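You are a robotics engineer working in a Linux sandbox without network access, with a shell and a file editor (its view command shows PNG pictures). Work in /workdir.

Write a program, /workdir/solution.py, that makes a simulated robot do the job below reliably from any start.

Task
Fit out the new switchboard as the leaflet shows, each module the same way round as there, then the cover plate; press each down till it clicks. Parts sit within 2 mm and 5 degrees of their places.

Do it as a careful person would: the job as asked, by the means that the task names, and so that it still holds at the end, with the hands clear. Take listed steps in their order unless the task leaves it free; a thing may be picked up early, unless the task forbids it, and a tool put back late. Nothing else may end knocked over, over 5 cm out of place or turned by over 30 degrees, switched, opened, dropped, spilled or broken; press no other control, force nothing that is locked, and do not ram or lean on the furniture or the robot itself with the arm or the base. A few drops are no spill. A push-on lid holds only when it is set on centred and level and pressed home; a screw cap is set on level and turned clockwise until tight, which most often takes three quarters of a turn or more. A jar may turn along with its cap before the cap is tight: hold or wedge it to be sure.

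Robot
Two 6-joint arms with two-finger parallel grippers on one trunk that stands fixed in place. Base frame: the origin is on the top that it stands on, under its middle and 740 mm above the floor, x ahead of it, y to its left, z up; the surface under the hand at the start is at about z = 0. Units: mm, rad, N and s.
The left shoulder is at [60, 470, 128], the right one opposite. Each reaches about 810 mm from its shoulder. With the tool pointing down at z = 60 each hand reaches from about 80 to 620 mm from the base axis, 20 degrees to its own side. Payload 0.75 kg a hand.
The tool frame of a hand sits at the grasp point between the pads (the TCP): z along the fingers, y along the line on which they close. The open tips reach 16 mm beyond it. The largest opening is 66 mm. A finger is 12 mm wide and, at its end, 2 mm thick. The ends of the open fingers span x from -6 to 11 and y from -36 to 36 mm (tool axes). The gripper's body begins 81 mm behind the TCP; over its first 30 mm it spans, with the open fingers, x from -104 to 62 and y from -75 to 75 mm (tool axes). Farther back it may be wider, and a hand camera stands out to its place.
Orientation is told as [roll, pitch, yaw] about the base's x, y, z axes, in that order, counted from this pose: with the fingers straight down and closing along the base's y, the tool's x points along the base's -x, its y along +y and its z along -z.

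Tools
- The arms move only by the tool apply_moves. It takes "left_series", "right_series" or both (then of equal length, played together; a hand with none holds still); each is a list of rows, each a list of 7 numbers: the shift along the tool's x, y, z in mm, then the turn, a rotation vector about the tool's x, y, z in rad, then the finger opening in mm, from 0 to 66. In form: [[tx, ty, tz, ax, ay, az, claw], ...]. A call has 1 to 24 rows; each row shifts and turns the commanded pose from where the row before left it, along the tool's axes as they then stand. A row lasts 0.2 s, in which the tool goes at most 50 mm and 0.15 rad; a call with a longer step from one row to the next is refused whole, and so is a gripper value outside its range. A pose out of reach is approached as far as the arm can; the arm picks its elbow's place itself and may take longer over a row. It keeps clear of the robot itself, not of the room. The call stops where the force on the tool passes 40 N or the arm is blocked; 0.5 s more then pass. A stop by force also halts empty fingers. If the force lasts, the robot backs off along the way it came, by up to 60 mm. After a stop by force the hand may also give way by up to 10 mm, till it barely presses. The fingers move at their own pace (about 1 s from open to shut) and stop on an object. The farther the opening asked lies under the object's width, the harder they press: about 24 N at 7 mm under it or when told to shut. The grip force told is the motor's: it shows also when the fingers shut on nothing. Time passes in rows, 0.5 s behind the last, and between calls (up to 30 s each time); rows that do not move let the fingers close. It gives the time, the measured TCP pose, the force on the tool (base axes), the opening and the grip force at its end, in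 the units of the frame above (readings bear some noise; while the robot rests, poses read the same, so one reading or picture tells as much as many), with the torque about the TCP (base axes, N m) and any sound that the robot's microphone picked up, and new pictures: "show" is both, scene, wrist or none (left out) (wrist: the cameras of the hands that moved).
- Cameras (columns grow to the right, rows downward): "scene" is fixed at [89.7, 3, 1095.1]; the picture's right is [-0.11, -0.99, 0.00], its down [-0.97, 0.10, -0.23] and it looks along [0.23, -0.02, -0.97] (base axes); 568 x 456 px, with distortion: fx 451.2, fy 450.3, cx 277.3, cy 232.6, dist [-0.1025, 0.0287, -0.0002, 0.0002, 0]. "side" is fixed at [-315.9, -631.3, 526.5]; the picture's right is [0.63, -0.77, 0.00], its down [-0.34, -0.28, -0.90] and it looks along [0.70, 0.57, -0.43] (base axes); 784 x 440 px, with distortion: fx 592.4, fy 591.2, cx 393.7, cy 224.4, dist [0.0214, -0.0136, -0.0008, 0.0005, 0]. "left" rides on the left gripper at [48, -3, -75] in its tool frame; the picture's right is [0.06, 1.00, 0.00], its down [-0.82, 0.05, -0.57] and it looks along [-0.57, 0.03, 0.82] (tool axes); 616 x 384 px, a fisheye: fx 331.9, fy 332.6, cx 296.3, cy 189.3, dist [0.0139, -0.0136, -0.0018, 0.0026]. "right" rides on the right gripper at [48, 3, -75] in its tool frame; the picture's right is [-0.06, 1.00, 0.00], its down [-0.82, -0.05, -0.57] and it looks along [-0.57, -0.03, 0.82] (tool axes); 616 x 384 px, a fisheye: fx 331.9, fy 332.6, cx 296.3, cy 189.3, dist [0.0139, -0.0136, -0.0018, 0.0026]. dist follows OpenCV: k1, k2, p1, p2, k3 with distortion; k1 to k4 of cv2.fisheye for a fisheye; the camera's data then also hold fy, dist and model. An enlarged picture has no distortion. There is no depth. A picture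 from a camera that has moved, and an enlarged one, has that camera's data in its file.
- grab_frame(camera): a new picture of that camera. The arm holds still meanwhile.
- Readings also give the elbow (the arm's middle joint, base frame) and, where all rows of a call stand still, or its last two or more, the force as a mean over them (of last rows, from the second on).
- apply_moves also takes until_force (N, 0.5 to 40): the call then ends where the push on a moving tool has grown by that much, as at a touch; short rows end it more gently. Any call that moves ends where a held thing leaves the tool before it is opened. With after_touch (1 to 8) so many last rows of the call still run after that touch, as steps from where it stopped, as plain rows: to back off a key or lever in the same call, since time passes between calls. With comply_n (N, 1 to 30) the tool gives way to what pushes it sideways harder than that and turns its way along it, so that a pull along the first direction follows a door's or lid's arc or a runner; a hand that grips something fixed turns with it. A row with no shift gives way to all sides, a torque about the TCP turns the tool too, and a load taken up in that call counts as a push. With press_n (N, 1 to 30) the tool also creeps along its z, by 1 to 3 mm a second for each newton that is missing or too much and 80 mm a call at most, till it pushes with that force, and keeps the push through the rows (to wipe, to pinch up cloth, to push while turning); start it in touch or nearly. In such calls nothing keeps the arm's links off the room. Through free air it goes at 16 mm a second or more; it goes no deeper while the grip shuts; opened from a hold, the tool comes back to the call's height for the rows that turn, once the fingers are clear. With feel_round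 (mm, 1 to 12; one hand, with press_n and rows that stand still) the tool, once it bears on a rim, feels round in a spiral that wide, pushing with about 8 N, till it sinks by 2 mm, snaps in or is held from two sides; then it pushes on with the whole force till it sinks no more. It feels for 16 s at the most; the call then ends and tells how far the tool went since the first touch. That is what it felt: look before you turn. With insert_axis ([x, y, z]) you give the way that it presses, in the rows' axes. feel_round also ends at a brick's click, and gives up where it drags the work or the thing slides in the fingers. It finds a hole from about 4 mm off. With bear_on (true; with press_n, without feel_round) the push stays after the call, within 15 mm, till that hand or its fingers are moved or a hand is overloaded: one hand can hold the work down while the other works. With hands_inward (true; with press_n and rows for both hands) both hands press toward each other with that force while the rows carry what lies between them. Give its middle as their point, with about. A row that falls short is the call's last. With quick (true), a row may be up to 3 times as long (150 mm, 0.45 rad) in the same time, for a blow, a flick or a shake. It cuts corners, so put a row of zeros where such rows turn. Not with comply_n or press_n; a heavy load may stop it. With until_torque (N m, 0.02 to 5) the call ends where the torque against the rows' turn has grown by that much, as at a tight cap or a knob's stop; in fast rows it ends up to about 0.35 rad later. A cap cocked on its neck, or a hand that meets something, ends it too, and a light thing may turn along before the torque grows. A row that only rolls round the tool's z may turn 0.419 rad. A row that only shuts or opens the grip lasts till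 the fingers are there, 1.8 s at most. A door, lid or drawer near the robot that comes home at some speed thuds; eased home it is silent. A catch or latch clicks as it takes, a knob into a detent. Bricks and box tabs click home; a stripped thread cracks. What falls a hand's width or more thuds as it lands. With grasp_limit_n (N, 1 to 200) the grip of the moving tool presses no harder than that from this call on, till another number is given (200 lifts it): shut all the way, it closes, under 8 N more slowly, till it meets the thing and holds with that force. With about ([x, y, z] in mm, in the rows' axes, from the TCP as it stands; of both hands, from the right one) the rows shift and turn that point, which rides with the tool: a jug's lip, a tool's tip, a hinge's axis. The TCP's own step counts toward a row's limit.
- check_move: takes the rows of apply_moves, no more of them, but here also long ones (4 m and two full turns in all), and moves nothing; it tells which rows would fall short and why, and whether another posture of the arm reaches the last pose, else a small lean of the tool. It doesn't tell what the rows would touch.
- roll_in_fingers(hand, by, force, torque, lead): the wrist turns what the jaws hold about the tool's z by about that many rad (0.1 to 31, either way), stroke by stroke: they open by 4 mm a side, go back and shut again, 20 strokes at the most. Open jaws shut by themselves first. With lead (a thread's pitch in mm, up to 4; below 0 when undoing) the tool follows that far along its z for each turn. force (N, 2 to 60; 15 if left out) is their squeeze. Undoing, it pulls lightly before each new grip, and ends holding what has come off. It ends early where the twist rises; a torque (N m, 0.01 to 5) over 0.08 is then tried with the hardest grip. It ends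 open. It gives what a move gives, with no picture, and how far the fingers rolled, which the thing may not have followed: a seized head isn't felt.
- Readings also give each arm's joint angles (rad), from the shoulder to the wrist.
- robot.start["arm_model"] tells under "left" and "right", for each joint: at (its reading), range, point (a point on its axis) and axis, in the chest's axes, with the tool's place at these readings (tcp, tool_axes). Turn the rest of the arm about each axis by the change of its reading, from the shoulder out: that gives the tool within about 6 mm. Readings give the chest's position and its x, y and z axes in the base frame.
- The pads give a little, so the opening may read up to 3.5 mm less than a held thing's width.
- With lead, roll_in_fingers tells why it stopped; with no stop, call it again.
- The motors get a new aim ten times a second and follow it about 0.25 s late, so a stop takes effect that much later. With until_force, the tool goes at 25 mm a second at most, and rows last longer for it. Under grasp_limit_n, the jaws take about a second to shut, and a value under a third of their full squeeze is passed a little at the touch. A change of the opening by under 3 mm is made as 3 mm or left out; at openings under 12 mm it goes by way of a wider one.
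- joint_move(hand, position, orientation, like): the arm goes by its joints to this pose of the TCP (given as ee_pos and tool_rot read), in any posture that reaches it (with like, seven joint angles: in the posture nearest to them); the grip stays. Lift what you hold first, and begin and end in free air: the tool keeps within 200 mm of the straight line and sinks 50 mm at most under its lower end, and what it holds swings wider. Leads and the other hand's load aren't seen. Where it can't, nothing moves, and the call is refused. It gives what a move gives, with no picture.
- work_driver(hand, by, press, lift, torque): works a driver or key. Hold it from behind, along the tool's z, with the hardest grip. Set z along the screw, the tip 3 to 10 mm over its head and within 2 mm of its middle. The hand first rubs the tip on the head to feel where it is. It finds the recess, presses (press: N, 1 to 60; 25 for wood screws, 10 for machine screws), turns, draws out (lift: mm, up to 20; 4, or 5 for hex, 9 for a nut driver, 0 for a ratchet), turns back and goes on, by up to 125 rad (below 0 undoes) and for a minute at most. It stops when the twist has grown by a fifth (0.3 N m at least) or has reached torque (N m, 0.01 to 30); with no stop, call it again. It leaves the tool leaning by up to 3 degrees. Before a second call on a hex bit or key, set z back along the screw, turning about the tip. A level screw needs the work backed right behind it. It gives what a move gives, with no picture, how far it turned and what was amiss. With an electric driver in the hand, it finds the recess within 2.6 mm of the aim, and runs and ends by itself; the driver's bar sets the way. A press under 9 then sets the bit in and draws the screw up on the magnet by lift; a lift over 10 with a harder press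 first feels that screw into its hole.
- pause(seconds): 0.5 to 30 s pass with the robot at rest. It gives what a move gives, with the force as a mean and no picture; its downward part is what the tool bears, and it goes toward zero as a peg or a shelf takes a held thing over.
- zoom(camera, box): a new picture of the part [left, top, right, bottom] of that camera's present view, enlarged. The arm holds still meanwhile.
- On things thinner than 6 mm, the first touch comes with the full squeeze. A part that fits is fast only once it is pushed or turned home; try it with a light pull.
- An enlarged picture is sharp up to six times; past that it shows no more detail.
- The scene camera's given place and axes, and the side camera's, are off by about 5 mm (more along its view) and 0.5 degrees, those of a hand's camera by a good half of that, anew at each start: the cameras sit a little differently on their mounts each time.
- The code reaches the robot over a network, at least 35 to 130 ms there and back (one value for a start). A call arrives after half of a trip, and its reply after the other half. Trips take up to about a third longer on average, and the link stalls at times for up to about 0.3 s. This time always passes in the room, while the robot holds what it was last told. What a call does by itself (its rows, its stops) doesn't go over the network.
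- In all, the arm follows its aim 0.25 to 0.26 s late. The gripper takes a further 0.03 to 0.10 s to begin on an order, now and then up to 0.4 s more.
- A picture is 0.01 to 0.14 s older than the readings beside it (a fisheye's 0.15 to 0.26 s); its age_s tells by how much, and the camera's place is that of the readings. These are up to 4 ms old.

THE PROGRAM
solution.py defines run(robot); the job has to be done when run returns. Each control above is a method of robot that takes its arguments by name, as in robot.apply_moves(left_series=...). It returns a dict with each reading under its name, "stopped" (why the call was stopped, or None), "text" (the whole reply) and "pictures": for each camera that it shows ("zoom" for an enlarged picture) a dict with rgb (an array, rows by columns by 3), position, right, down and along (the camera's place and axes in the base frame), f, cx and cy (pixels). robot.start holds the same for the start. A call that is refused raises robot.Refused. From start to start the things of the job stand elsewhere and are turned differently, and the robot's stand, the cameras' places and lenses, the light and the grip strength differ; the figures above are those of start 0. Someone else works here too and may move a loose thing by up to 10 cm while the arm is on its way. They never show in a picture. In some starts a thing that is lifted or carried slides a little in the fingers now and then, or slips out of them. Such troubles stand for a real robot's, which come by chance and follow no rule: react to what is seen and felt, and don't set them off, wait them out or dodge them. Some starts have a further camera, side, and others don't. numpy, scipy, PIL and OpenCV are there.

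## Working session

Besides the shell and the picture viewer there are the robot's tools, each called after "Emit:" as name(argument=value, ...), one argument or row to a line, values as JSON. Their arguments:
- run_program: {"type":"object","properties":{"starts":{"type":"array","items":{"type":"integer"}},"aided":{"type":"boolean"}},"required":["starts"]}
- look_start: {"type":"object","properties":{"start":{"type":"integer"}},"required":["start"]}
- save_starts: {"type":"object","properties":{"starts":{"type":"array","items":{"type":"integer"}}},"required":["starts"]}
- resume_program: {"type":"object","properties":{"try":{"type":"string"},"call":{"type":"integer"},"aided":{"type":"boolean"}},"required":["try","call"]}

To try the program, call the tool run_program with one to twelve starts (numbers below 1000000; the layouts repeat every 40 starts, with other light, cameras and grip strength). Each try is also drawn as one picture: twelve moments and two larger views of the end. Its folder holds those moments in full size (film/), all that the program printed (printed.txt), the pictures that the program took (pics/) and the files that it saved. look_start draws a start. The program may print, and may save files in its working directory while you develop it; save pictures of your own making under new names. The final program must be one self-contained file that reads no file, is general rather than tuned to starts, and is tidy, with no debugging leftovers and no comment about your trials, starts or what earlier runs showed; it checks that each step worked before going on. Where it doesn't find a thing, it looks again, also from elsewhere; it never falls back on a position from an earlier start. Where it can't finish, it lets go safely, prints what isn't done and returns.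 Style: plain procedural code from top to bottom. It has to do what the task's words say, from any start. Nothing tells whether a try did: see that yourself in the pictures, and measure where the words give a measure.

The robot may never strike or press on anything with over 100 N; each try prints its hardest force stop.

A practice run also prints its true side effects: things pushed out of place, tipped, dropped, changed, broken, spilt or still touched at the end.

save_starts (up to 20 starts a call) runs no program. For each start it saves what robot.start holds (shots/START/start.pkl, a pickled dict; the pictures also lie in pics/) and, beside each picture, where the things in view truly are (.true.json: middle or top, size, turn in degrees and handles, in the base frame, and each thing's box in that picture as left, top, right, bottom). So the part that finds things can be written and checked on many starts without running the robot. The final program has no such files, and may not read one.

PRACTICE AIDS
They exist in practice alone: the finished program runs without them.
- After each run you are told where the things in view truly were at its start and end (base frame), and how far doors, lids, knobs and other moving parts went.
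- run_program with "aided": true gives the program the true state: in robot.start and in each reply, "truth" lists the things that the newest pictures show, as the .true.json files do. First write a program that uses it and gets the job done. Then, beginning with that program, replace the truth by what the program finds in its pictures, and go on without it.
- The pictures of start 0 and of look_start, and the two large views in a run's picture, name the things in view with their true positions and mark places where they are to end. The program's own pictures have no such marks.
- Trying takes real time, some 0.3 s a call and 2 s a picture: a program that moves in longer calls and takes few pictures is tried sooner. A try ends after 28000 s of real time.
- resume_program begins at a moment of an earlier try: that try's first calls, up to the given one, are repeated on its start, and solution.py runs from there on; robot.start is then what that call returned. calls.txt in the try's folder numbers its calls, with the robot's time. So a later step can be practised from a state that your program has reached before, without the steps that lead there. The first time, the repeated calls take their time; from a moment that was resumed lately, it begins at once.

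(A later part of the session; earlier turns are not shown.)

```bash
cd /workdir && ls && wc -l src/*.py dev/*.py && cat build.sh
```

```text
__pycache__
build.sh
dev
pics
runs
shots
solution.py
src
start0
v
   96 src/a_geom.py
  178 src/b_shapes.py
  223 src/c_vision.py
  159 src/d_motion.py
  117 src/e_finding.py
  118 src/f_handling.py
  184 src/g_job.py
   21 dev/cam.py
   44 dev/e1.py
   30 dev/e2.py
   15 dev/e3.py
   33 dev/fit0.py
   21 dev/hooks.py
   24 dev/kin.py
   37 dev/lib0.py
   11 dev/mont.py
   43 dev/trace.py
   23 dev/viz.py
 1377 total
#!/bin/sh
# build.sh [extra files]: solution.py = src/*.py + extras
cd /workdir; cat src/*.py "$@" > solution.py; python3 -m py_compile solution.py
```

```bash
cd /workdir && cat src/a_geom.py src/b_shapes.py src/c_vision.py
```

```text
import itertools
from types import SimpleNamespace

import cv2
import numpy as np
from scipy.optimize import least_squares
from scipy.spatial.transform import Rotation

# ---------------------------------------------------------------- geometry

UP = np.array([0.0, 0.0, 1.0])
DOWN_AXES = np.diag([-1.0, 1.0, -1.0])


def turn(vector):
    return cv2.Rodrigues(np.asarray(vector, float))[0]


def turn_vector(matrix):
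    return Rotation.from_matrix(matrix).as_rotvec()


def frame(position=(0, 0, 0), axes=None):
    pose = np.eye(4)
    pose[:3, 3] = position
    if axes is not None:
        pose[:3, :3] = axes
    return pose


def flat(x, y, z, yaw=0.0):
    return frame((x, y, z), turn((0, 0, yaw)))


def nudge(six):
    return frame(six[:3], turn(six[3:]))


def inverse(pose):
    return frame(-pose[:3, :3].T @ pose[:3, 3], pose[:3, :3].T)


def apply(pose, points):
    return np.asarray(points, float) @ pose[:3, :3].T + pose[:3, 3]


def as_six(pose):
    return np.r_[pose[:3, 3], turn_vector(pose[:3, :3])]


def yaw_of(pose):
    return np.arctan2(pose[1, 0] - pose[0, 1], pose[0, 0] + pose[1, 1])


def tilt_of(pose):
    return np.arccos(np.clip(pose[2, 2], -1, 1))


def wrap(angle):
    return (angle + np.pi) % (2 * np.pi) - np.pi


def shifted(pose, shift):
    return frame(pose[:3, 3] + shift, pose[:3, :3])


def norm(vector):
    return float(np.linalg.norm(vector))


def stated_camera(picture):
    u, _, v = np.linalg.svd(np.c_[picture["right"], picture["down"], picture["along"]])
    return frame(picture["position"], u @ v)


def project(picture, points):
    """Pixels of points that are given in the camera's frame."""
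    x, y, z = points[..., 0], points[..., 1], points[..., 2]
    k = picture.get("dist")
    if picture.get("model") == "fisheye":
        radius = np.hypot(x, y) + 1e-9
        angle = np.minimum(np.arctan2(radius, z), 1.5)
        a2 = angle * angle
        scale = angle * (1 + a2 * (k[0] + a2 * (k[1] + a2 * (k[2] + a2 * k[3])))) / radius
        a, b = x * scale, y * scale
    else:
        a, b = x / np.maximum(z, 1e-3), y / np.maximum(z, 1e-3)
        if k is not None:
            r2 = np.minimum(a * a + b * b, 1.2)
            scale = 1 + r2 * (k[0] + r2 * (k[1] + r2 * k[4]))
            a, b = (a * scale + 2 * k[2] * a * b + k[3] * (r2 + 2 * a * a),
                    b * scale + 2 * k[3] * a * b + k[2] * (r2 + 2 * b * b))
    return np.stack([picture["cx"] + picture["f"] * a,
                     picture["cy"] + picture.get("fy", picture["f"]) * b], -1)


# ---------------------------------------------------------------- the parts
# A shape holds points on its edges, solid blocks that hide what is behind them, and
# coloured spots. An edge with a tone is higher in that mix of red, green and blue on
# its inner side; an edge without one takes any contrast.

BOX_TOP = 47.0
TRAY_FLOOR = 4.0
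BODY = 18.0
CAP = 10.0
PITCH = 23.5
ROW = 33.0
COVER_THICK = 8.0
WIDE = ("fan", "socket")
SYMMETRIC = ("pilot", "charger", "blank")

# The leaflet's steps: kind and middle of its slot, with the box's triangle toward +y.
LEAFLET = [("white", -2.5 * PITCH, ROW), ("white", -1.5 * PITCH, ROW),
           ("white", -0.5 * PITCH, ROW), ("white", 0.5 * PITCH, ROW), ("fan", 2 * PITCH, ROW),
           ("pilot", -2.5 * PITCH, -ROW), ("red", -1.5 * PITCH, -ROW), ("socket", 0.0, -ROW),
           ("charger", 1.5 * PITCH, -ROW), ("blank", 2.5 * PITCH, -ROW)]

ANY = (0.0, 0.0, 0.0)
DARKER = (-0.58, -0.58, -0.58)
LIGHTER = (0.58, 0.58, 0.58)
SLATE = (-0.5, 0.0, 1.3)


def line(a, b, inward=UP, tone=ANY, weight=1.0, step=2.0):
    a, b = np.array(a, float), np.array(b, float)
    length = norm(b - a)
    trim = min(1.5, 0.25 * length)
    places = np.linspace(trim, length - trim, max(2, int(length / step)))
    along = (b - a) / length
    return [np.r_[a + along * s, along, inward, tone, weight] for s in places]


def outline(x0, x1, y0, y1, z, tone=ANY, weight=1.0, hole=False, step=2.0):
    corners = np.array([(x0, y0, z), (x1, y0, z), (x1, y1, z), (x0, y1, z)], float)
    inward = np.array([(0, 1, 0), (-1, 0, 0), (0, -1, 0), (1, 0, 0)]) * (-1 if hole else 1)
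    return sum((line(corners[i], corners[(i + 1) % 4], inward[i], tone, weight, step)
                for i in range(4)), [])


def circle(x, y, z, radius, tone=ANY, weight=1.0):
    edges = []
    for angle in np.linspace(0, 2 * np.pi, max(8, int(3 * radius)), endpoint=False):
        out = np.array([np.cos(angle), np.sin(angle), 0])
        edges.append(np.r_[(x, y, z) + radius * out, np.cross(UP, out), -out, tone, weight])
    return edges


def uprights(half_x, half_y, z0, z1):
    return sum((line((x * half_x, y * half_y, z0), (x * half_x, y * half_y, z1), (-x, -y, 0))
                for x in (-1, 1) for y in (-1, 1)), [])


def block(half_x, half_y, z0, z1, x=0.0, y=0.0):
    return [(x - half_x, y - half_y, z0), (x + half_x, y + half_y, z1)]


def spots(colour, xs, ys, z):
    return [(colour, x, y, z) for x in xs for y in ys]


def shape(edges, blocks=(), coloured=()):
    return {"edges": np.array(edges), "blocks": np.array(blocks, float).reshape(-1, 2, 3),
            "colours": [spot[0] for spot in coloured],
            "spots": np.array([spot[1:] for spot in coloured], float).reshape(-1, 3)}


def half_width(kind):
    return 23.25 if kind in WIDE else 11.5


def module_shape(kind):
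    """Origin: middle of the cap's underside. The mark of a switch is toward -y."""
    w = half_width(kind)
    edges = (outline(-w, w, -22, 22, 8.9) + outline(-w, w, -22, 22, 0) + uprights(w, 22, 0, 8.9)
             + outline(1.7 - w, w - 1.7, -19, 19, -16.3) + uprights(w - 1.7, 19, -16.3, 0))
    blocks = [block(w, 22, 0, 8.9), block(w - 1.2, 20.8, 0, CAP), block(w - 1.7, 19, -16.3, 0)]
    rim = spots("white", (-4, 4), (-19.8, 19.8), CAP)
    if kind == "white":
        edges += outline(-6.6, 6.6, -15, -9.4, 11.3, DARKER, step=1.2)
        blocks.append(block(8.5, 9, CAP, 12.6, y=9))
        coloured = spots("black", (-4, 0, 4), (-12.2,), 11.3) + spots("white", (-4, 4), (-3, 4, 12), 12)
    elif kind == "red":
        edges += outline(-6.6, 6.6, -15, -9.4, 11.3, (0, 0.7, 0.7), step=1.2)
        blocks.append(block(8.5, 9, CAP, 12.6, y=9))
        coloured = spots("white", (-4, 0, 4), (-12.2,), 11.3) + spots("red", (-4, 4), (-3, 4, 12), 12)
    elif kind == "pilot":
        edges += outline(-7.4, 7.4, -14, 14, 11.2, (0, 0, -1), 0.3)
        coloured = rim + spots("orange", (-3, 3), (-9, 0, 9), 12.4)
    elif kind == "charger":
        edges += outline(-6.6, 6.6, 6, 12, 10.3, (0, 0.5, 0.9), step=1.2)
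        edges += outline(-6.6, 6.6, -12, -6, 10.3, (0, 0.5, 0.9), step=1.2)
        coloured = spots("blue", (-3, 3), (-9, 9), 10.3) + spots("black", (-4, 4), (-17, 0, 17), CAP)
    elif kind == "socket":
        holes = [(0, 11, 3.8), (-8.5, -0.7, 2.4), (8.5, -0.7, 2.4), (-9.5, -11.2, 3), (9.5, -11.2, 3)]
        edges += sum((circle(x, y, 10.15, radius, DARKER) for x, y, radius in holes), [])
        coloured = ([("black", x, y, CAP) for x, y, _ in holes] + spots("white", (-17, 17), (-17, 0, 17), CAP)
                    + spots("white", (-9.5, 9.5), (11,), CAP) + spots("white", (0,), (-11, 0), CAP))
    elif kind == "fan":
        edges += outline(-6.6, 6.6, -19.75, -15.25, 10.15, DARKER, step=1.2)
        blocks += [block(13.7, 7, CAP, 21), block(7, 13.7, CAP, 21), block(11, 11, CAP, 21)]
        coloured = (spots("black", (-4, 0, 4), (-17.5,), CAP) + spots("white", (-18, 18), (-17, 17), CAP)
                    + spots("white", (0,), (18,), CAP) + spots("white", (-6, 6), (-6, 6), 21))
    else:
        coloured = spots("grey", (-4, 0, 4), (-12.2, 0, 12.2), CAP)
    return shape(edges, blocks, coloured)


MODULES = {kind: module_shape(kind) for kind, _, _ in LEAFLET}


def box_shape(filled=0):
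    """Origin: middle of the top. The first `filled` slots hold their modules."""
    edges = outline(-112.5, 112.5, -73.5, 73.5, 0, (-0.7, 0, 0.7), step=3)
    corners = np.array([(-9, 55.5, 0.2), (9, 55.5, 0.2), (0, 70.2, 0.2)])
    for i in range(3):
        a, b = corners[i], corners[(i + 1) % 3]
        edges += line(a, b, np.cross(UP, b - a) / norm(b - a), (0.7, 0.7, 0))
    blocks = [block(112.5, 73.5, -BOX_TOP, 0)]
    coloured = (spots("yellow", (-3, 0, 3), (58, 60), 0) + spots("slate", (-95, -50, 50, 95), (-63, 0, 63), 0)
                + spots("slate", (0,), (-63, 0), 0) + spots("slate", (-90, 90), (-33, 33), 0))
    for step, (kind, x, y) in enumerate(LEAFLET):
        if step >= filled:
            w = half_width(kind) - 1.3
            edges += outline(x - w, x + w, y - 19.5, y + 19.5, 0, SLATE, hole=True)
            continue
        part = MODULES[kind]
        top = part["edges"][part["edges"][:, 2] > 8]
        edges += list((top + np.r_[x, y, np.zeros(11)]) * np.r_[np.ones(12), 0.4])
        blocks += list(part["blocks"] + (x, y, 0))
    return shape(edges, blocks, coloured)


BOXES = [box_shape(filled) for filled in range(len(LEAFLET) + 1)]
WINDOW_X, WINDOW_NEAR, WINDOW_FAR = 71.0, 10.3, 55.4


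def cover_shape():
    """Origin: middle of the underside. It is the same either way round."""
    edges = outline(-112.5, 112.5, -73.5, 73.5, COVER_THICK - 0.5, LIGHTER, step=3)
    edges = [edge for edge in edges if abs(edge[0]) < 107 or abs(edge[1]) < 68]
    blocks = [block(112.5, WINDOW_NEAR, 0, COVER_THICK - 0.5)]
    for side in (-1, 1):
        y0, y1 = sorted((side * WINDOW_NEAR, side * WINDOW_FAR))
        edges += outline(-WINDOW_X, WINDOW_X, y0, y1, COVER_THICK, LIGHTER, hole=True, step=2.5)
        blocks.append(block(112.5, (73.5 - WINDOW_FAR) / 2, 0, COVER_THICK - 0.5, y=side * (73.5 + WINDOW_FAR) / 2))
        blocks.append(block((112.5 - WINDOW_X) / 2, 73.5, 0, COVER_THICK - 0.5, x=side * (112.5 + WINDOW_X) / 2))
    coloured = (spots("cream", (-92, -45, 0, 45, 92), (-65, 0, 65), COVER_THICK)
                + spots("cream", (-92, 92), (-33, 33), COVER_THICK))
    return shape(edges, blocks, coloured)


COVER = cover_shape()

# A finger's outline in the tool's frame, with y counted from its pad.
TIP = np.array([2.9, 0.0, 16.6])
FINGER_EDGES = np.array([[(7.3, 0.0, 17.0), (-1.45, -0.2, 16.4)], [(-1.45, -0.2, 16.4), (-22.0, 5.5, -41.0)],
                         [(7.9, 3.1, 16.8), (15.8, 17.7, -20.5)]])
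FINGER_OUTLINE = np.array([(-42, 11, -96), (-1.45, -0.2, 16.4), (7.3, 0, 17), (7.9, 3.1, 16.8), (14, 14.4, -12),
                           (25, 7, -35), (27, 45, -35), (35, 90, -60), (10, 60, -100)], float)


def finger_points(points, side, gap):
    return (points + (0, gap / 2, 0)) * (1, side, 1)


def fingers_shape(gap):
    edges = []
    for side in (-1, 1):
        for ends, step in zip(FINGER_EDGES, (0.8, 2.5, 2.0)):
            a, b = finger_points(ends, side, gap)
            edges += line(a, b, finger_points(np.array([0, 8.0, -10]), side, gap) - a, DARKER, step=step)
    return shape(edges)


# ---------------------------------------------------------------- seeing
# A view is a picture with "pose" (its camera in the base frame, as well as that is
# known), "pixels" (its colours as floats) and "free" (1 where no finger is in the way).


def make_view(picture, pose=None):
    view = dict(picture)
    view["pose"] = stated_camera(picture) if pose is None else pose
    view["pixels"] = picture["rgb"].astype(np.float32)
    view["free"] = np.ones(picture["rgb"].shape[:2], np.uint8)
    return view


def mask_fingers(view, mount, gap):
    steps = np.linspace(0, 1, 8)[None, :, None]
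    ring = FINGER_OUTLINE[:, None] * (1 - steps) + np.roll(FINGER_OUTLINE, -1, 0)[:, None] * steps
    for side in (-1, 1):
        pixels = project(view, apply(inverse(mount), finger_points(ring.reshape(-1, 3), side, gap)))
        polygon = [np.clip(pixels, -5000, 5000).round().astype(np.int32)]
        cv2.fillPoly(view["free"], polygon, 0)
        cv2.polylines(view["free"], polygon, True, 0, int(view["f"] / 45))


def sample(image, pixels):
    pixels = pixels.astype(np.float32).reshape(len(pixels), -1, 2)
    return cv2.remap(image, pixels[..., 0], pixels[..., 1], cv2.INTER_LINEAR)


def hidden(points, eye, blocks, margin):
    """Which points lie behind one of the blocks, each grown by the margin."""
    if not len(blocks) or not len(points):
        return np.zeros(len(points), bool)
    ray = (eye - points + 1e-9)[:, None]
    a = (blocks[None, :, 0] - margin - points[:, None]) / ray
    b = (blocks[None, :, 1] + margin - points[:, None]) / ray
    enter, leave = np.minimum(a, b).max(2), np.maximum(a, b).min(2)
    return ((leave > np.maximum(enter, 0)) & (enter < 1)).any(1)


def in_sight(view, part, pose, points, others=()):
    """Which of a part's points the view shows. Others: (shape, pose) that may be in front."""
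    world = apply(pose, points)
    local = apply(inverse(view["pose"]), world)
    pixels = project(view, local)
    height, width = view["free"].shape
    seen = (local[:, 2] > 10) & (pixels > 3).all(1) & (pixels < (width - 4, height - 4)).all(1)
    seen[seen] = view["free"][pixels[seen, 1].astype(int), pixels[seen, 0].astype(int)] > 0
    eye = view["pose"][:3, 3]
    seen &= ~hidden(points, apply(inverse(pose), eye), part["blocks"], -0.12)
    for other, place in others:
        back = inverse(place)
        seen &= ~hidden(apply(back, world), apply(back, eye), other["blocks"], 1.2)
    return seen


def find_edges(view, part, pose, reach, others=()):
    """Looks up to `reach` pixels across each edge in sight for the picture's own edge."""
    edges = part["edges"][in_sight(view, part, pose, part["edges"][:, :3], others)]
    if not len(edges):
        return edges, np.zeros((0, 2)), np.zeros((0, 2)), np.zeros(0)
    to_camera = inverse(view["pose"]) @ pose
    pixels = project(view, apply(to_camera, edges[:, :3]))
    along = project(view, apply(to_camera, edges[:, :3] + 0.1 * edges[:, 3:6])) - pixels
    along /= np.linalg.norm(along, axis=1, keepdims=True) + 1e-9
    across = along[:, ::-1] * (1, -1)
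    inner = project(view, apply(to_camera, edges[:, :3] + 0.01 * edges[:, 6:9])) - pixels
    across *= np.where((inner * across).sum(1) < 0, -1, 1)[:, None]
    offsets = np.arange(-reach - 1.5, reach + 1.51, 0.5)
    grid = pixels[:, None] + across[:, None] * offsets[None, :, None]
    profile = sum(sample(view["pixels"], grid + k * along[:, None]) for k in (-1.8, -0.6, 0.6, 1.8)) / 4
    slope = profile[:, 4:] - profile[:, :-4]
    offsets = offsets[2:-2]
    toned = edges[:, 9:12].any(1)[:, None]
    strength = np.where(toned, (slope * edges[:, None, 9:12]).sum(2), np.linalg.norm(slope, axis=2))
    strength *= sample(view["free"], grid[:, 2:-2]) > 0
    middle = strength[:, 1:-1]
    peak = (middle >= strength[:, :-2]) & (middle > strength[:, 2:]) & (middle > 0)
    merit = peak * np.sqrt(np.abs(middle)) * np.exp(-0.5 * (offsets[1:-1] / reach) ** 2)
    index, rows = merit.argmax(1) + 1, np.arange(len(edges))
    before, best, after = (strength[rows, index + k] for k in (-1, 0, 1))
    offset = offsets[index] + 0.25 * (before - after) / np.minimum(before - 2 * best + after, -1e-6)
    floor = 2.5 + 0.025 * profile.mean((1, 2))
    trust = np.clip((best / floor - 1) / 1.5, 0, 1) * (merit.max(1) > 0)
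    return edges, pixels + across * np.where(trust > 0, offset, 0)[:, None], across, trust


def fit(views, part, guess, spread, reaches=(8, 4, 2, 1.5), others=(), start=None):
    """Fits a part's edges to the views. Spread: how far (mm and rad, in the part's axes) it
    may be from the guess. Gives the pose, the share of the edges in sight that were matched,
    their number and the pose's remaining uncertainty."""
    pose = guess if start is None else start
    prior = np.diag(1 / np.square(spread))
    normal, matched, total = prior, 0.0, 0
    for reach in reaches:
        found = [(view, *find_edges(view, part, pose, reach, others)) for view in views]
        total = sum(len(entry[1]) for entry in found)
        for _ in range(4):
            normal, slope, matched = prior.copy(), -prior @ as_six(inverse(guess) @ pose), 0.0
            for view, edges, targets, across, trust in found:
                to_camera = inverse(view["pose"]) @ pose
                points = edges[:, :3]
                pixels = project(view, apply(to_camera, points))
                error = ((targets - pixels) * across).sum(1)
                pull = np.stack([((project(view, apply(to_camera, points + 0.01 * axis)) - pixels)
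                                  * across).sum(1) / 0.01 for axis in np.eye(3)], 1)
                jacobian = np.c_[pull, np.cross(points, pull)]
                scale = 0.3 * reach
                weight = trust * edges[:, 12] / (1 + (error / scale) ** 2) ** 2 / (2 * scale) ** 2
                normal += jacobian.T @ (jacobian * weight[:, None])
                slope += jacobian.T @ (weight * error)
                matched += (trust * (np.abs(error) < 1.0)).sum()
            pose = pose @ nudge(np.linalg.solve(normal, slope))
    return {"pose": pose, "share": matched / max(total, 1), "count": matched,
            "doubt": np.sqrt(np.diag(np.linalg.inv(normal)))}


def colour_likeness(pixels, colour):
    """From 0 to 1: how much each pixel looks like the named colour, in light or shade."""
    red, green, blue = (pixels[..., k] + 4.0 for k in range(3))
    warm, lime, light = np.log(red / blue), np.log(green * green / (red * blue)) / 2, green

    def within(value, low, high, soft):
        return np.clip(np.minimum(value - low, high - value) / soft + 1, 0, 1)

    warm_range, lime_range, light_range = COLOURS[colour]
    return (within(warm, *warm_range, 0.12) * within(lime, *lime_range, 0.08)
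            * within(np.log(light), *np.log(light_range), 0.3))


# Ranges of log(red / blue), of green's excess over both, and of green itself.
COLOURS = {"white": ((-0.15, 0.16), (-0.05, 0.07), (115, 270)),
           "grey": ((-0.28, 0.05), (-0.05, 0.05), (70, 185)),
           "black": ((-0.3, 0.25), (-0.08, 0.1), (4, 75)),
           "slate": ((-0.38, 0.05), (-0.05, 0.09), (28, 125)),
           "cream": ((0.06, 0.3), (0.03, 0.16), (115, 270)),
           "red": ((0.9, 4), (-2, -0.3), (4, 100)),
           "orange": ((1.0, 4), (0.05, 2), (55, 200)),
           "yellow": ((0.6, 4), (0.25, 2), (65, 270)),
           "blue": ((-2.5, -0.6), (0.0, 0.7), (75, 200))}


def colour_match(views, part, pose, others=()):
    """How well the poorer spots in sight show their colour, for the worst of the part's colours."""
    values = {}
    for view in views:
        seen = in_sight(view, part, pose, part["spots"] + (0, 0, 0.8), others)
        pixels = sample(view["pixels"], project(view, apply(inverse(view["pose"]) @ pose, part["spots"])))[:, 0]
        for colour, pixel, visible in zip(part["colours"], pixels, seen):
            if visible:
                values.setdefault(colour, []).append(colour_likeness(pixel, colour))
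    return min((float(np.mean(sorted(each)[:1 + len(each) // 3])) for each in values.values()), default=0.0)


def top_view(view, pose, half, cell):
    """The view laid onto the plane z = 0 of the pose, and where that is covered."""
    x, y = np.meshgrid(np.arange(-half[0], half[0] + 0.1, cell), np.arange(-half[1], half[1] + 0.1, cell))
    local = apply(inverse(view["pose"]) @ pose, np.stack([x, y, 0 * x], -1))
    pixels = project(view, local)
    blur = 0.4 * cell * view["f"] / norm(view["pose"][:3, 3] - pose[:3, 3])
    image = cv2.GaussianBlur(view["pixels"], (0, 0), blur) if blur > 0.5 else view["pixels"]
    covered = (sample(view["free"].astype(np.float32), pixels) > 0.99) & (local[..., 2] > 10)
    return sample(image, pixels), cv2.erode(covered.astype(np.uint8), np.ones((3, 3), np.uint8))


def search(view, part, guess, level, span, yaws, cell, count=3):
    """Slides and turns the part's top, which is `level` above its origin, over the view:
    up to `span` (mm) along the guess's x and y and by each of the yaws. Gives the best poses."""
    edges = part["edges"][np.abs(part["edges"][:, 2] - level) < 2]
    size = int(np.ceil(np.linalg.norm(edges[:, :2], axis=1).max() / cell)) + 2
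    cells = np.ceil(np.array(span) / cell) + size
    image, covered = top_view(view, guess @ frame((0, 0, level)), cells * cell, cell)
    gx, gy = (cv2.Sobel(np.sqrt(image), cv2.CV_32F, *order) for order in ((1, 0), (0, 1)))
    xx, yy, xy = (gx * gx).sum(2), (gy * gy).sum(2), (gx * gy).sum(2)
    maps = [value / (xx + yy + 12) * covered for value in (xx - yy, 2 * xy)]
    colours = sorted(set(part["colours"]))
    maps += [(colour_likeness(image, colour) - 0.3) * covered for colour in colours]
    shape_2d = [cv2.getOptimalDFTSize(n) for n in image.shape[:2]]
    spectra = [np.fft.rfft2(cv2.GaussianBlur(m.astype(np.float32), (0, 0), 0.8), shape_2d) for m in maps]
    rows, columns = image.shape[0] - 2 * size, image.shape[1] - 2 * size
    best, best_yaw = np.full((rows, columns), -9.0), np.zeros((rows, columns))
    for yaw in yaws:
        axes = turn((0, 0, yaw))[:2, :2]
        angle = 2 * (np.arctan2(edges[:, 4], edges[:, 3]) + np.pi / 2 + yaw)
        marks = [(edges[:, :2], np.cos(angle) / len(edges)), (edges[:, :2], np.sin(angle) / len(edges))]
        for colour in colours:
            points = part["spots"][[name == colour for name in part["colours"]], :2]
            marks.append((points, 0.5 / len(points) / len(colours)))
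        total = 0
        for spectrum, (points, values) in zip(spectra, marks):
            template = np.zeros((2 * size + 1, 2 * size + 1), np.float32)
            index = np.round(points @ axes.T / cell).astype(int) + size
            np.add.at(template, (index[:, 1], index[:, 0]), values)
            total = total + spectrum * np.conj(np.fft.rfft2(template, shape_2d))
        score = np.fft.irfft2(total, shape_2d)[:rows, :columns]
        best_yaw[score > best] = yaw
        best = np.maximum(best, score)
    poses = []
    for _ in range(count):
        row, column = np.unravel_index(best.argmax(), best.shape)
        x, y = (np.array([column, row]) + size - cells) * cell
        poses.append(guess @ flat(x, y, 0, best_yaw[row, column]))
        cv2.circle(best, (int(column), int(row)), 4, -9.0, -1)
    return poses


ALL_ROUND = np.radians(np.arange(0, 360, 6))
LOOSE = [10, 10, 12, 0.08, 0.08, 0.15]


def find(view, part, guess, level, span, yaws, count=3, others=(), spread=LOOSE):
    """The likeliest poses of a part near the guess, each fitted and rated, the best first."""
    size = np.abs(part["edges"][:, :2]).max()
    results = []
    for pose in search(view, part, guess, level, span, yaws, 1.4 if size < 50 else 2.5, count):
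        pixel = norm(pose[:3, 3] - view["pose"][:3, 3]) / view["f"]
        reach = np.clip(0.07 * size / pixel, 4, 14)
        result = fit([view], part, pose, spread, (reach, reach / 2, 2, 1.5), others)
        result["colour"] = colour_match([view], part, result["pose"], others)
        result["seen"] = result["count"] / len(part["edges"])
        results.append(result)
    return sorted(results, key=lambda result: -result["share"] - result["colour"])
```

```bash
cd /workdir && cat src/d_motion.py src/e_finding.py
```

```text
# ---------------------------------------------------------------- moving
# An arm keeps its last readings ("joints", "gap", "force"), how far its joints truly are
# from their readings ("error"), the tool's "pose" that follows from both, the angles it
# was last told ("aim"), and by how much those lead the joints through "sag" and friction.

JOINTS = [0, 1, 3, 4, 5, 6]
FRICTION = np.array([2.0, 8.0, 3.0, 0.5, 1.0, 2.0]) * 1e-3
WRIST = np.array([0.0, 0.0, -200.0])
MOST_STRETCH = 605.0
MOST_WAIST = 1.332
MOST_ROLL = 3.03
OPEN = 66.0


def make_arm(robot, name):
    start, model = robot.start, robot.start["arm_model"][name]
    chest = frame(start["chest position"], np.array(start["chest axes"]).T)
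    axes = np.array(model["axis"])[JOINTS] @ chest[:3, :3].T
    tool = frame(model["tcp"], Rotation.from_matrix(np.array(model["tool_axes"]).T).as_matrix())
    arm = SimpleNamespace(robot=robot, name=name, side=1 if name == "left" else -1, claw=OPEN,
                          axes=axes / np.linalg.norm(axes, axis=1, keepdims=True),
                          points=apply(chest, np.array(model["point"])[JOINTS]),
                          at=np.array(model["at"])[JOINTS], home=chest @ tool,
                          error=np.zeros(6), sag=np.zeros(6), lead=np.zeros(6),
                          clicked=False, box=None, load=None, overviews=[], emptied=[])
    note(arm, start)
    arm.aim = arm.joints
    arm.mount = inverse(arm.pose) @ stated_camera(start["pictures"][name])
    return arm


def note(arm, reply):
    axes = Rotation.from_euler("xyz", reply[arm.name + "_tool_rot"]).as_matrix() @ DOWN_AXES
    arm.joints = solve(arm, frame(reply[arm.name + "_ee_pos"], axes),
                       np.array(reply[arm.name + "_joint angles"])[JOINTS])
    arm.pose = forward(arm, arm.joints + arm.error)[0]
    arm.gap = reply[arm.name + "_finger_gap"]
    arm.force = reply[arm.name + "_wrist_force"][2]
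    arm.clicked |= any(row.startswith("heard") and ("snap" in row or "click" in row)
                       for row in reply["text"].splitlines())


def forward(arm, joints):
    """The tool's pose at these joint angles, and how it changes with each of them."""
    pose, axes, points = np.eye(4), [], []
    for axis, point, angle in zip(arm.axes, arm.points, joints - arm.at):
        axes.append(pose[:3, :3] @ axis)
        points.append(apply(pose, point))
        rotation = turn(axis * angle)
        pose = pose @ frame(point - rotation @ point, rotation)
    pose = pose @ arm.home
    return pose, np.r_[np.cross(axes, pose[:3, 3] - points).T, np.transpose(axes)]


def solve(arm, goal, joints):
    """The joint angles near the given ones that bring the tool to the goal."""
    joints = joints.copy()
    for _ in range(40):
        pose, jacobian = forward(arm, joints)
        miss = np.r_[goal[:3, 3] - pose[:3, 3], turn_vector(goal[:3, :3] @ pose[:3, :3].T)]
        if norm(miss[:3]) < 0.01 and norm(miss[3:]) < 1e-4:
            break
        step = np.linalg.lstsq(jacobian, miss, rcond=None)[0]
        joints += step * min(1, 0.4 / np.abs(step).max())
        joints[2] = max(joints[2], 0.1)
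    joints[5] = wrap(joints[5])
    return joints


def wrist_of(arm, pose):
    """The wrist's distance from the shoulder, its bearing toward the middle and its height."""
    x, y, z = apply(pose, WRIST) - arm.points[1]
    return norm((x, y, z)), np.arctan2(-arm.side * y, x), z


def within_reach(arm, goal):
    stretch, bearing, z = wrist_of(arm, goal)
    radius = np.sqrt(min(stretch, MOST_STRETCH) ** 2 - z * z)
    bearing = min(bearing, MOST_WAIST)
    wrist = arm.points[1] + (radius * np.cos(bearing), -arm.side * radius * np.sin(bearing), z)
    return shifted(goal, wrist - apply(goal, WRIST))


def waypoints(arm, joints, stride):
    """Poses that take the wrist straight from the aim to these angles, rolling the way it can."""
    a, b = (forward(arm, angles)[0] @ frame(WRIST) for angles in (arm.aim, joints))
    roll = (joints - arm.aim)[[0, 5]] @ np.sign(arm.axes[[0, 5], 2])
    swing = turn_vector(b[:3, :3] @ a[:3, :3].T @ turn(-roll * UP))
    way = norm(b[:3, 3] - a[:3, 3]) + norm(WRIST) * (norm(swing) + 0.5 * abs(roll))
    count = int(np.ceil(max(way / stride, (abs(roll) + norm(swing)) / 0.14, 1)))
    return [frame(a[:3, 3] + t * (b[:3, 3] - a[:3, 3]), turn(t * swing) @ turn(t * roll * UP) @ a[:3, :3])
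            @ frame(-WRIST) for t in np.arange(count + 1) / count]


def play(arm, rows):
    """Sends the rows. False if the robot cut them short."""
    for first in range(0, len(rows), 24):
        series = [[*map(float, row), float(arm.claw)] for row in rows[first:first + 24]]
        reply = arm.robot.apply_moves(**{arm.name + "_series": series})
        note(arm, reply)
        if reply["stopped"] or "out of reach" in reply["text"]:
            arm.aim, arm.sag, arm.lead = arm.joints, np.zeros(6), np.zeros(6)
            return False
    return True


def drive(arm, aim, stride=45.0):
    aim = np.r_[min(aim[0], MOST_WAIST), aim[1:5], np.clip(aim[5], -MOST_ROLL, MOST_ROLL)]
    poses = waypoints(arm, aim, stride)
    arm.aim = aim
    return play(arm, [as_six(inverse(a) @ b) for a, b in zip(poses, poses[1:])])


def move(arm, goal, stride=45.0):
    """Moves the tool through free air, allowing for the joints' sag and friction."""
    joints = solve(arm, within_reach(arm, goal), arm.joints + arm.error) - arm.error
    arm.sag = arm.aim - arm.joints - arm.lead * FRICTION
    arm.lead = np.clip(arm.lead + (joints - arm.joints) / 1.5e-3, -1, 1)
    return drive(arm, joints + arm.sag + arm.lead * FRICTION, stride)


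def push(arm, depth):
    """Sets the aim lower, which makes the soft arm press harder on what it touches."""
    return drive(arm, solve(arm, shifted(forward(arm, arm.aim)[0], -depth * UP), arm.aim), 6.0)


def ease(arm):
    """Takes the load off a tool that has met something, and leaves it where it is."""
    arm.lead = np.zeros(6)
    return drive(arm, arm.joints + arm.sag, 15.0)


def rise(arm, height):
    if arm.pose[2, 3] < height - 8:
        move(arm, shifted(arm.pose, (height - arm.pose[2, 3]) * UP), 30.0)


def set_claw(arm, claw):
    arm.claw = claw
    play(arm, [np.zeros(6)])


def pointing_down(x, y, z, yaw=0.0):
    return flat(x, y, z, yaw) @ frame(axes=DOWN_AXES)


def park(arm):
    rise(arm, 130)
    goal = pointing_down(240, arm.side * 440, 200)
    return any(move(arm, goal) for _ in range(3))


def look(arm):
    note(arm, arm.robot.pause(seconds=0.5))
    view = make_view(arm.robot.grab_frame(camera=arm.name)["pictures"][arm.name], arm.pose @ arm.mount)
    mask_fingers(view, arm.mount, arm.gap)
    return view


# ---------------------------------------------------------------- finding things

NEAR_YAWS = np.radians(np.arange(-12, 13, 3))
STEADY = [6, 6, 6, 0.04, 0.04, 0.08]
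# Places of the tool for an overview (x, y toward the arm's own side, yaw) and the x they show.
VANTAGES = [(x, y, yaw, shown) for y in (30, 130, 235, 345, 450)
            for x, yaw, shown in ((200, 0.0, 330), (320, -2.8, 190))]


def convincing(result, share=0.7, colour=0.35):
    return result["share"] > share and result["colour"] > colour and result["seen"] > 0.15


def calibrate_camera(arm, picture):
    """Finds where the hand's camera truly sits from where it sees the fingers."""
    view, guess = make_view(picture, np.eye(4)), inverse(arm.mount)
    best = max((fit([view], fingers_shape(arm.gap), guess, [4] * 3 + [0.005] * 3, (12, 5, 2, 1.5),
                    start=guess @ frame((x, y, 0))) for x, y in itertools.product((-4, 0, 4), repeat=2)),
               key=lambda result: result["share"])
    if best["share"] > 0.7:
        arm.mount = inverse(best["pose"])
    return best["share"] > 0.7


def overviews(arm, near, count):
    """Yields batches of new views of the table, first of the point `near`, then of the rest."""
    places = sorted(VANTAGES, key=lambda place: np.hypot(place[3] - near[0], arm.side * place[1] - near[1]))
    for first in range(0, len(places), count):
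        views = []
        for x, y, yaw, _ in places[first:first + count]:
            rise(arm, 130)
            move(arm, pointing_down(x, arm.side * y, 190, arm.side * yaw))
            views.append(look(arm))
        yield views


def scan(view, part, height, level, yaws, count, others=(), spread=LOOSE):
    """Searches the whole of an overview for a part that stands at about this height."""
    ahead = view["pose"][:2, 2] / norm(view["pose"][:2, 2])
    x, y = view["pose"][:2, 3] + 170 * ahead
    return find(view, part, flat(x, y, height), level, (220, 220), yaws, count, others, spread)


def seek_box(arm, filled, near):
    for views in overviews(arm, near, 1):
        best = scan(views[0], BOXES[filled], BOX_TOP, 0, ALL_ROUND, 5, carried(arm))[0]
        if convincing(best, 0.75):
            arm.box = best["pose"]
            return True
    return False


def sight_box(arm, view, filled, others=()):
    """Updates the box's pose from a close view, searching around if it is not where it was."""
    part = BOXES[filled]
    result = fit([view], part, arm.box, STEADY, others=others)
    if result["share"] < 0.8 or norm(result["pose"][:3, 3] - arm.box[:3, 3]) > 8:
        result = find(view, part, arm.box, 0, (120, 120), np.radians(np.arange(-30, 31, 3)), 5, others)[0]
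        if not convincing(result, 0.65):
            return False
    arm.box = result["pose"]
    return result["count"] > 60


def calibrate_joints(arm):
    """Finds the joints' errors from views of the box, which stands level at a known height."""
    sights = []
    for yaw in (-0.2, -1.8):
        way = np.array([np.cos(yaw), arm.side * np.sin(yaw)])
        x, y = arm.box[:2, 3] - 35 * way
        move(arm, pointing_down(x, y, 170, arm.side * yaw))
        best = find(look(arm), BOXES[0], arm.box, 0, (50, 50), NEAR_YAWS)[0]
        if not convincing(best, 0.75):
            return False
        sights.append((arm.joints, inverse(arm.pose) @ best["pose"]))

    def misfit(unknowns):
        back = inverse(flat(*unknowns[6:8], BOX_TOP, unknowns[8]))
        misses = [as_six(back @ forward(arm, joints + unknowns[:6])[0] @ seen) * (1, 1, 1, 150, 150, 150)
                  for joints, seen in sights]
        return np.r_[np.ravel(misses), unknowns[:6] * (100, 40, 30, 14, 14, 11)]

    answer = least_squares(misfit, np.r_[np.zeros(6), arm.box[:2, 3], yaw_of(arm.box)], x_scale="jac")
    if np.abs(answer.fun).max() > 3:
        return False
    arm.error, arm.box = answer.x[:6], flat(*answer.x[6:8], BOX_TOP, answer.x[8])
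    arm.pose = forward(arm, arm.joints + arm.error)[0]
    return True


def get_ready(arm):
    """Calibrates the arm's camera and joints, and finds the box."""
    if not calibrate_camera(arm, arm.robot.start["pictures"][arm.name]):
        if not any(calibrate_camera(arm, views[0]) for views in overviews(arm, (190, arm.side * 130), 1)):
            return False
    return any(seek_box(arm, 0, (300, 0)) and calibrate_joints(arm) for _ in range(3))


def carried(arm):
    return [(arm.load.part, arm.pose @ arm.load.pose)] if arm.load else []


def sight_load(arm, view, others=()):
    """Updates where the held part sits in the fingers; it may have slid or swung."""
    load, spread = arm.load, [4, 2, 4, 0.02, 0.08, 0.02]
    guess = arm.pose @ load.pose
    result = fit([view], load.part, guess, spread, (6, 3, 2, 1.5), others)
    if result["share"] < 0.8:
        slides = [guess @ frame((x, 0, z), turn((0, swing, 0)))
                  for x, z, swing in itertools.product((-6, 0, 6), (-5, 0), (-0.2, 0, 0.2))]
        result = max([result] + [fit([view], load.part, slide, spread, others=others) for slide in slides],
                     key=lambda result: result["count"])
    if result["share"] > 0.6:
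        load.pose = inverse(arm.pose) @ result["pose"]
    return result["share"] > 0.6
```

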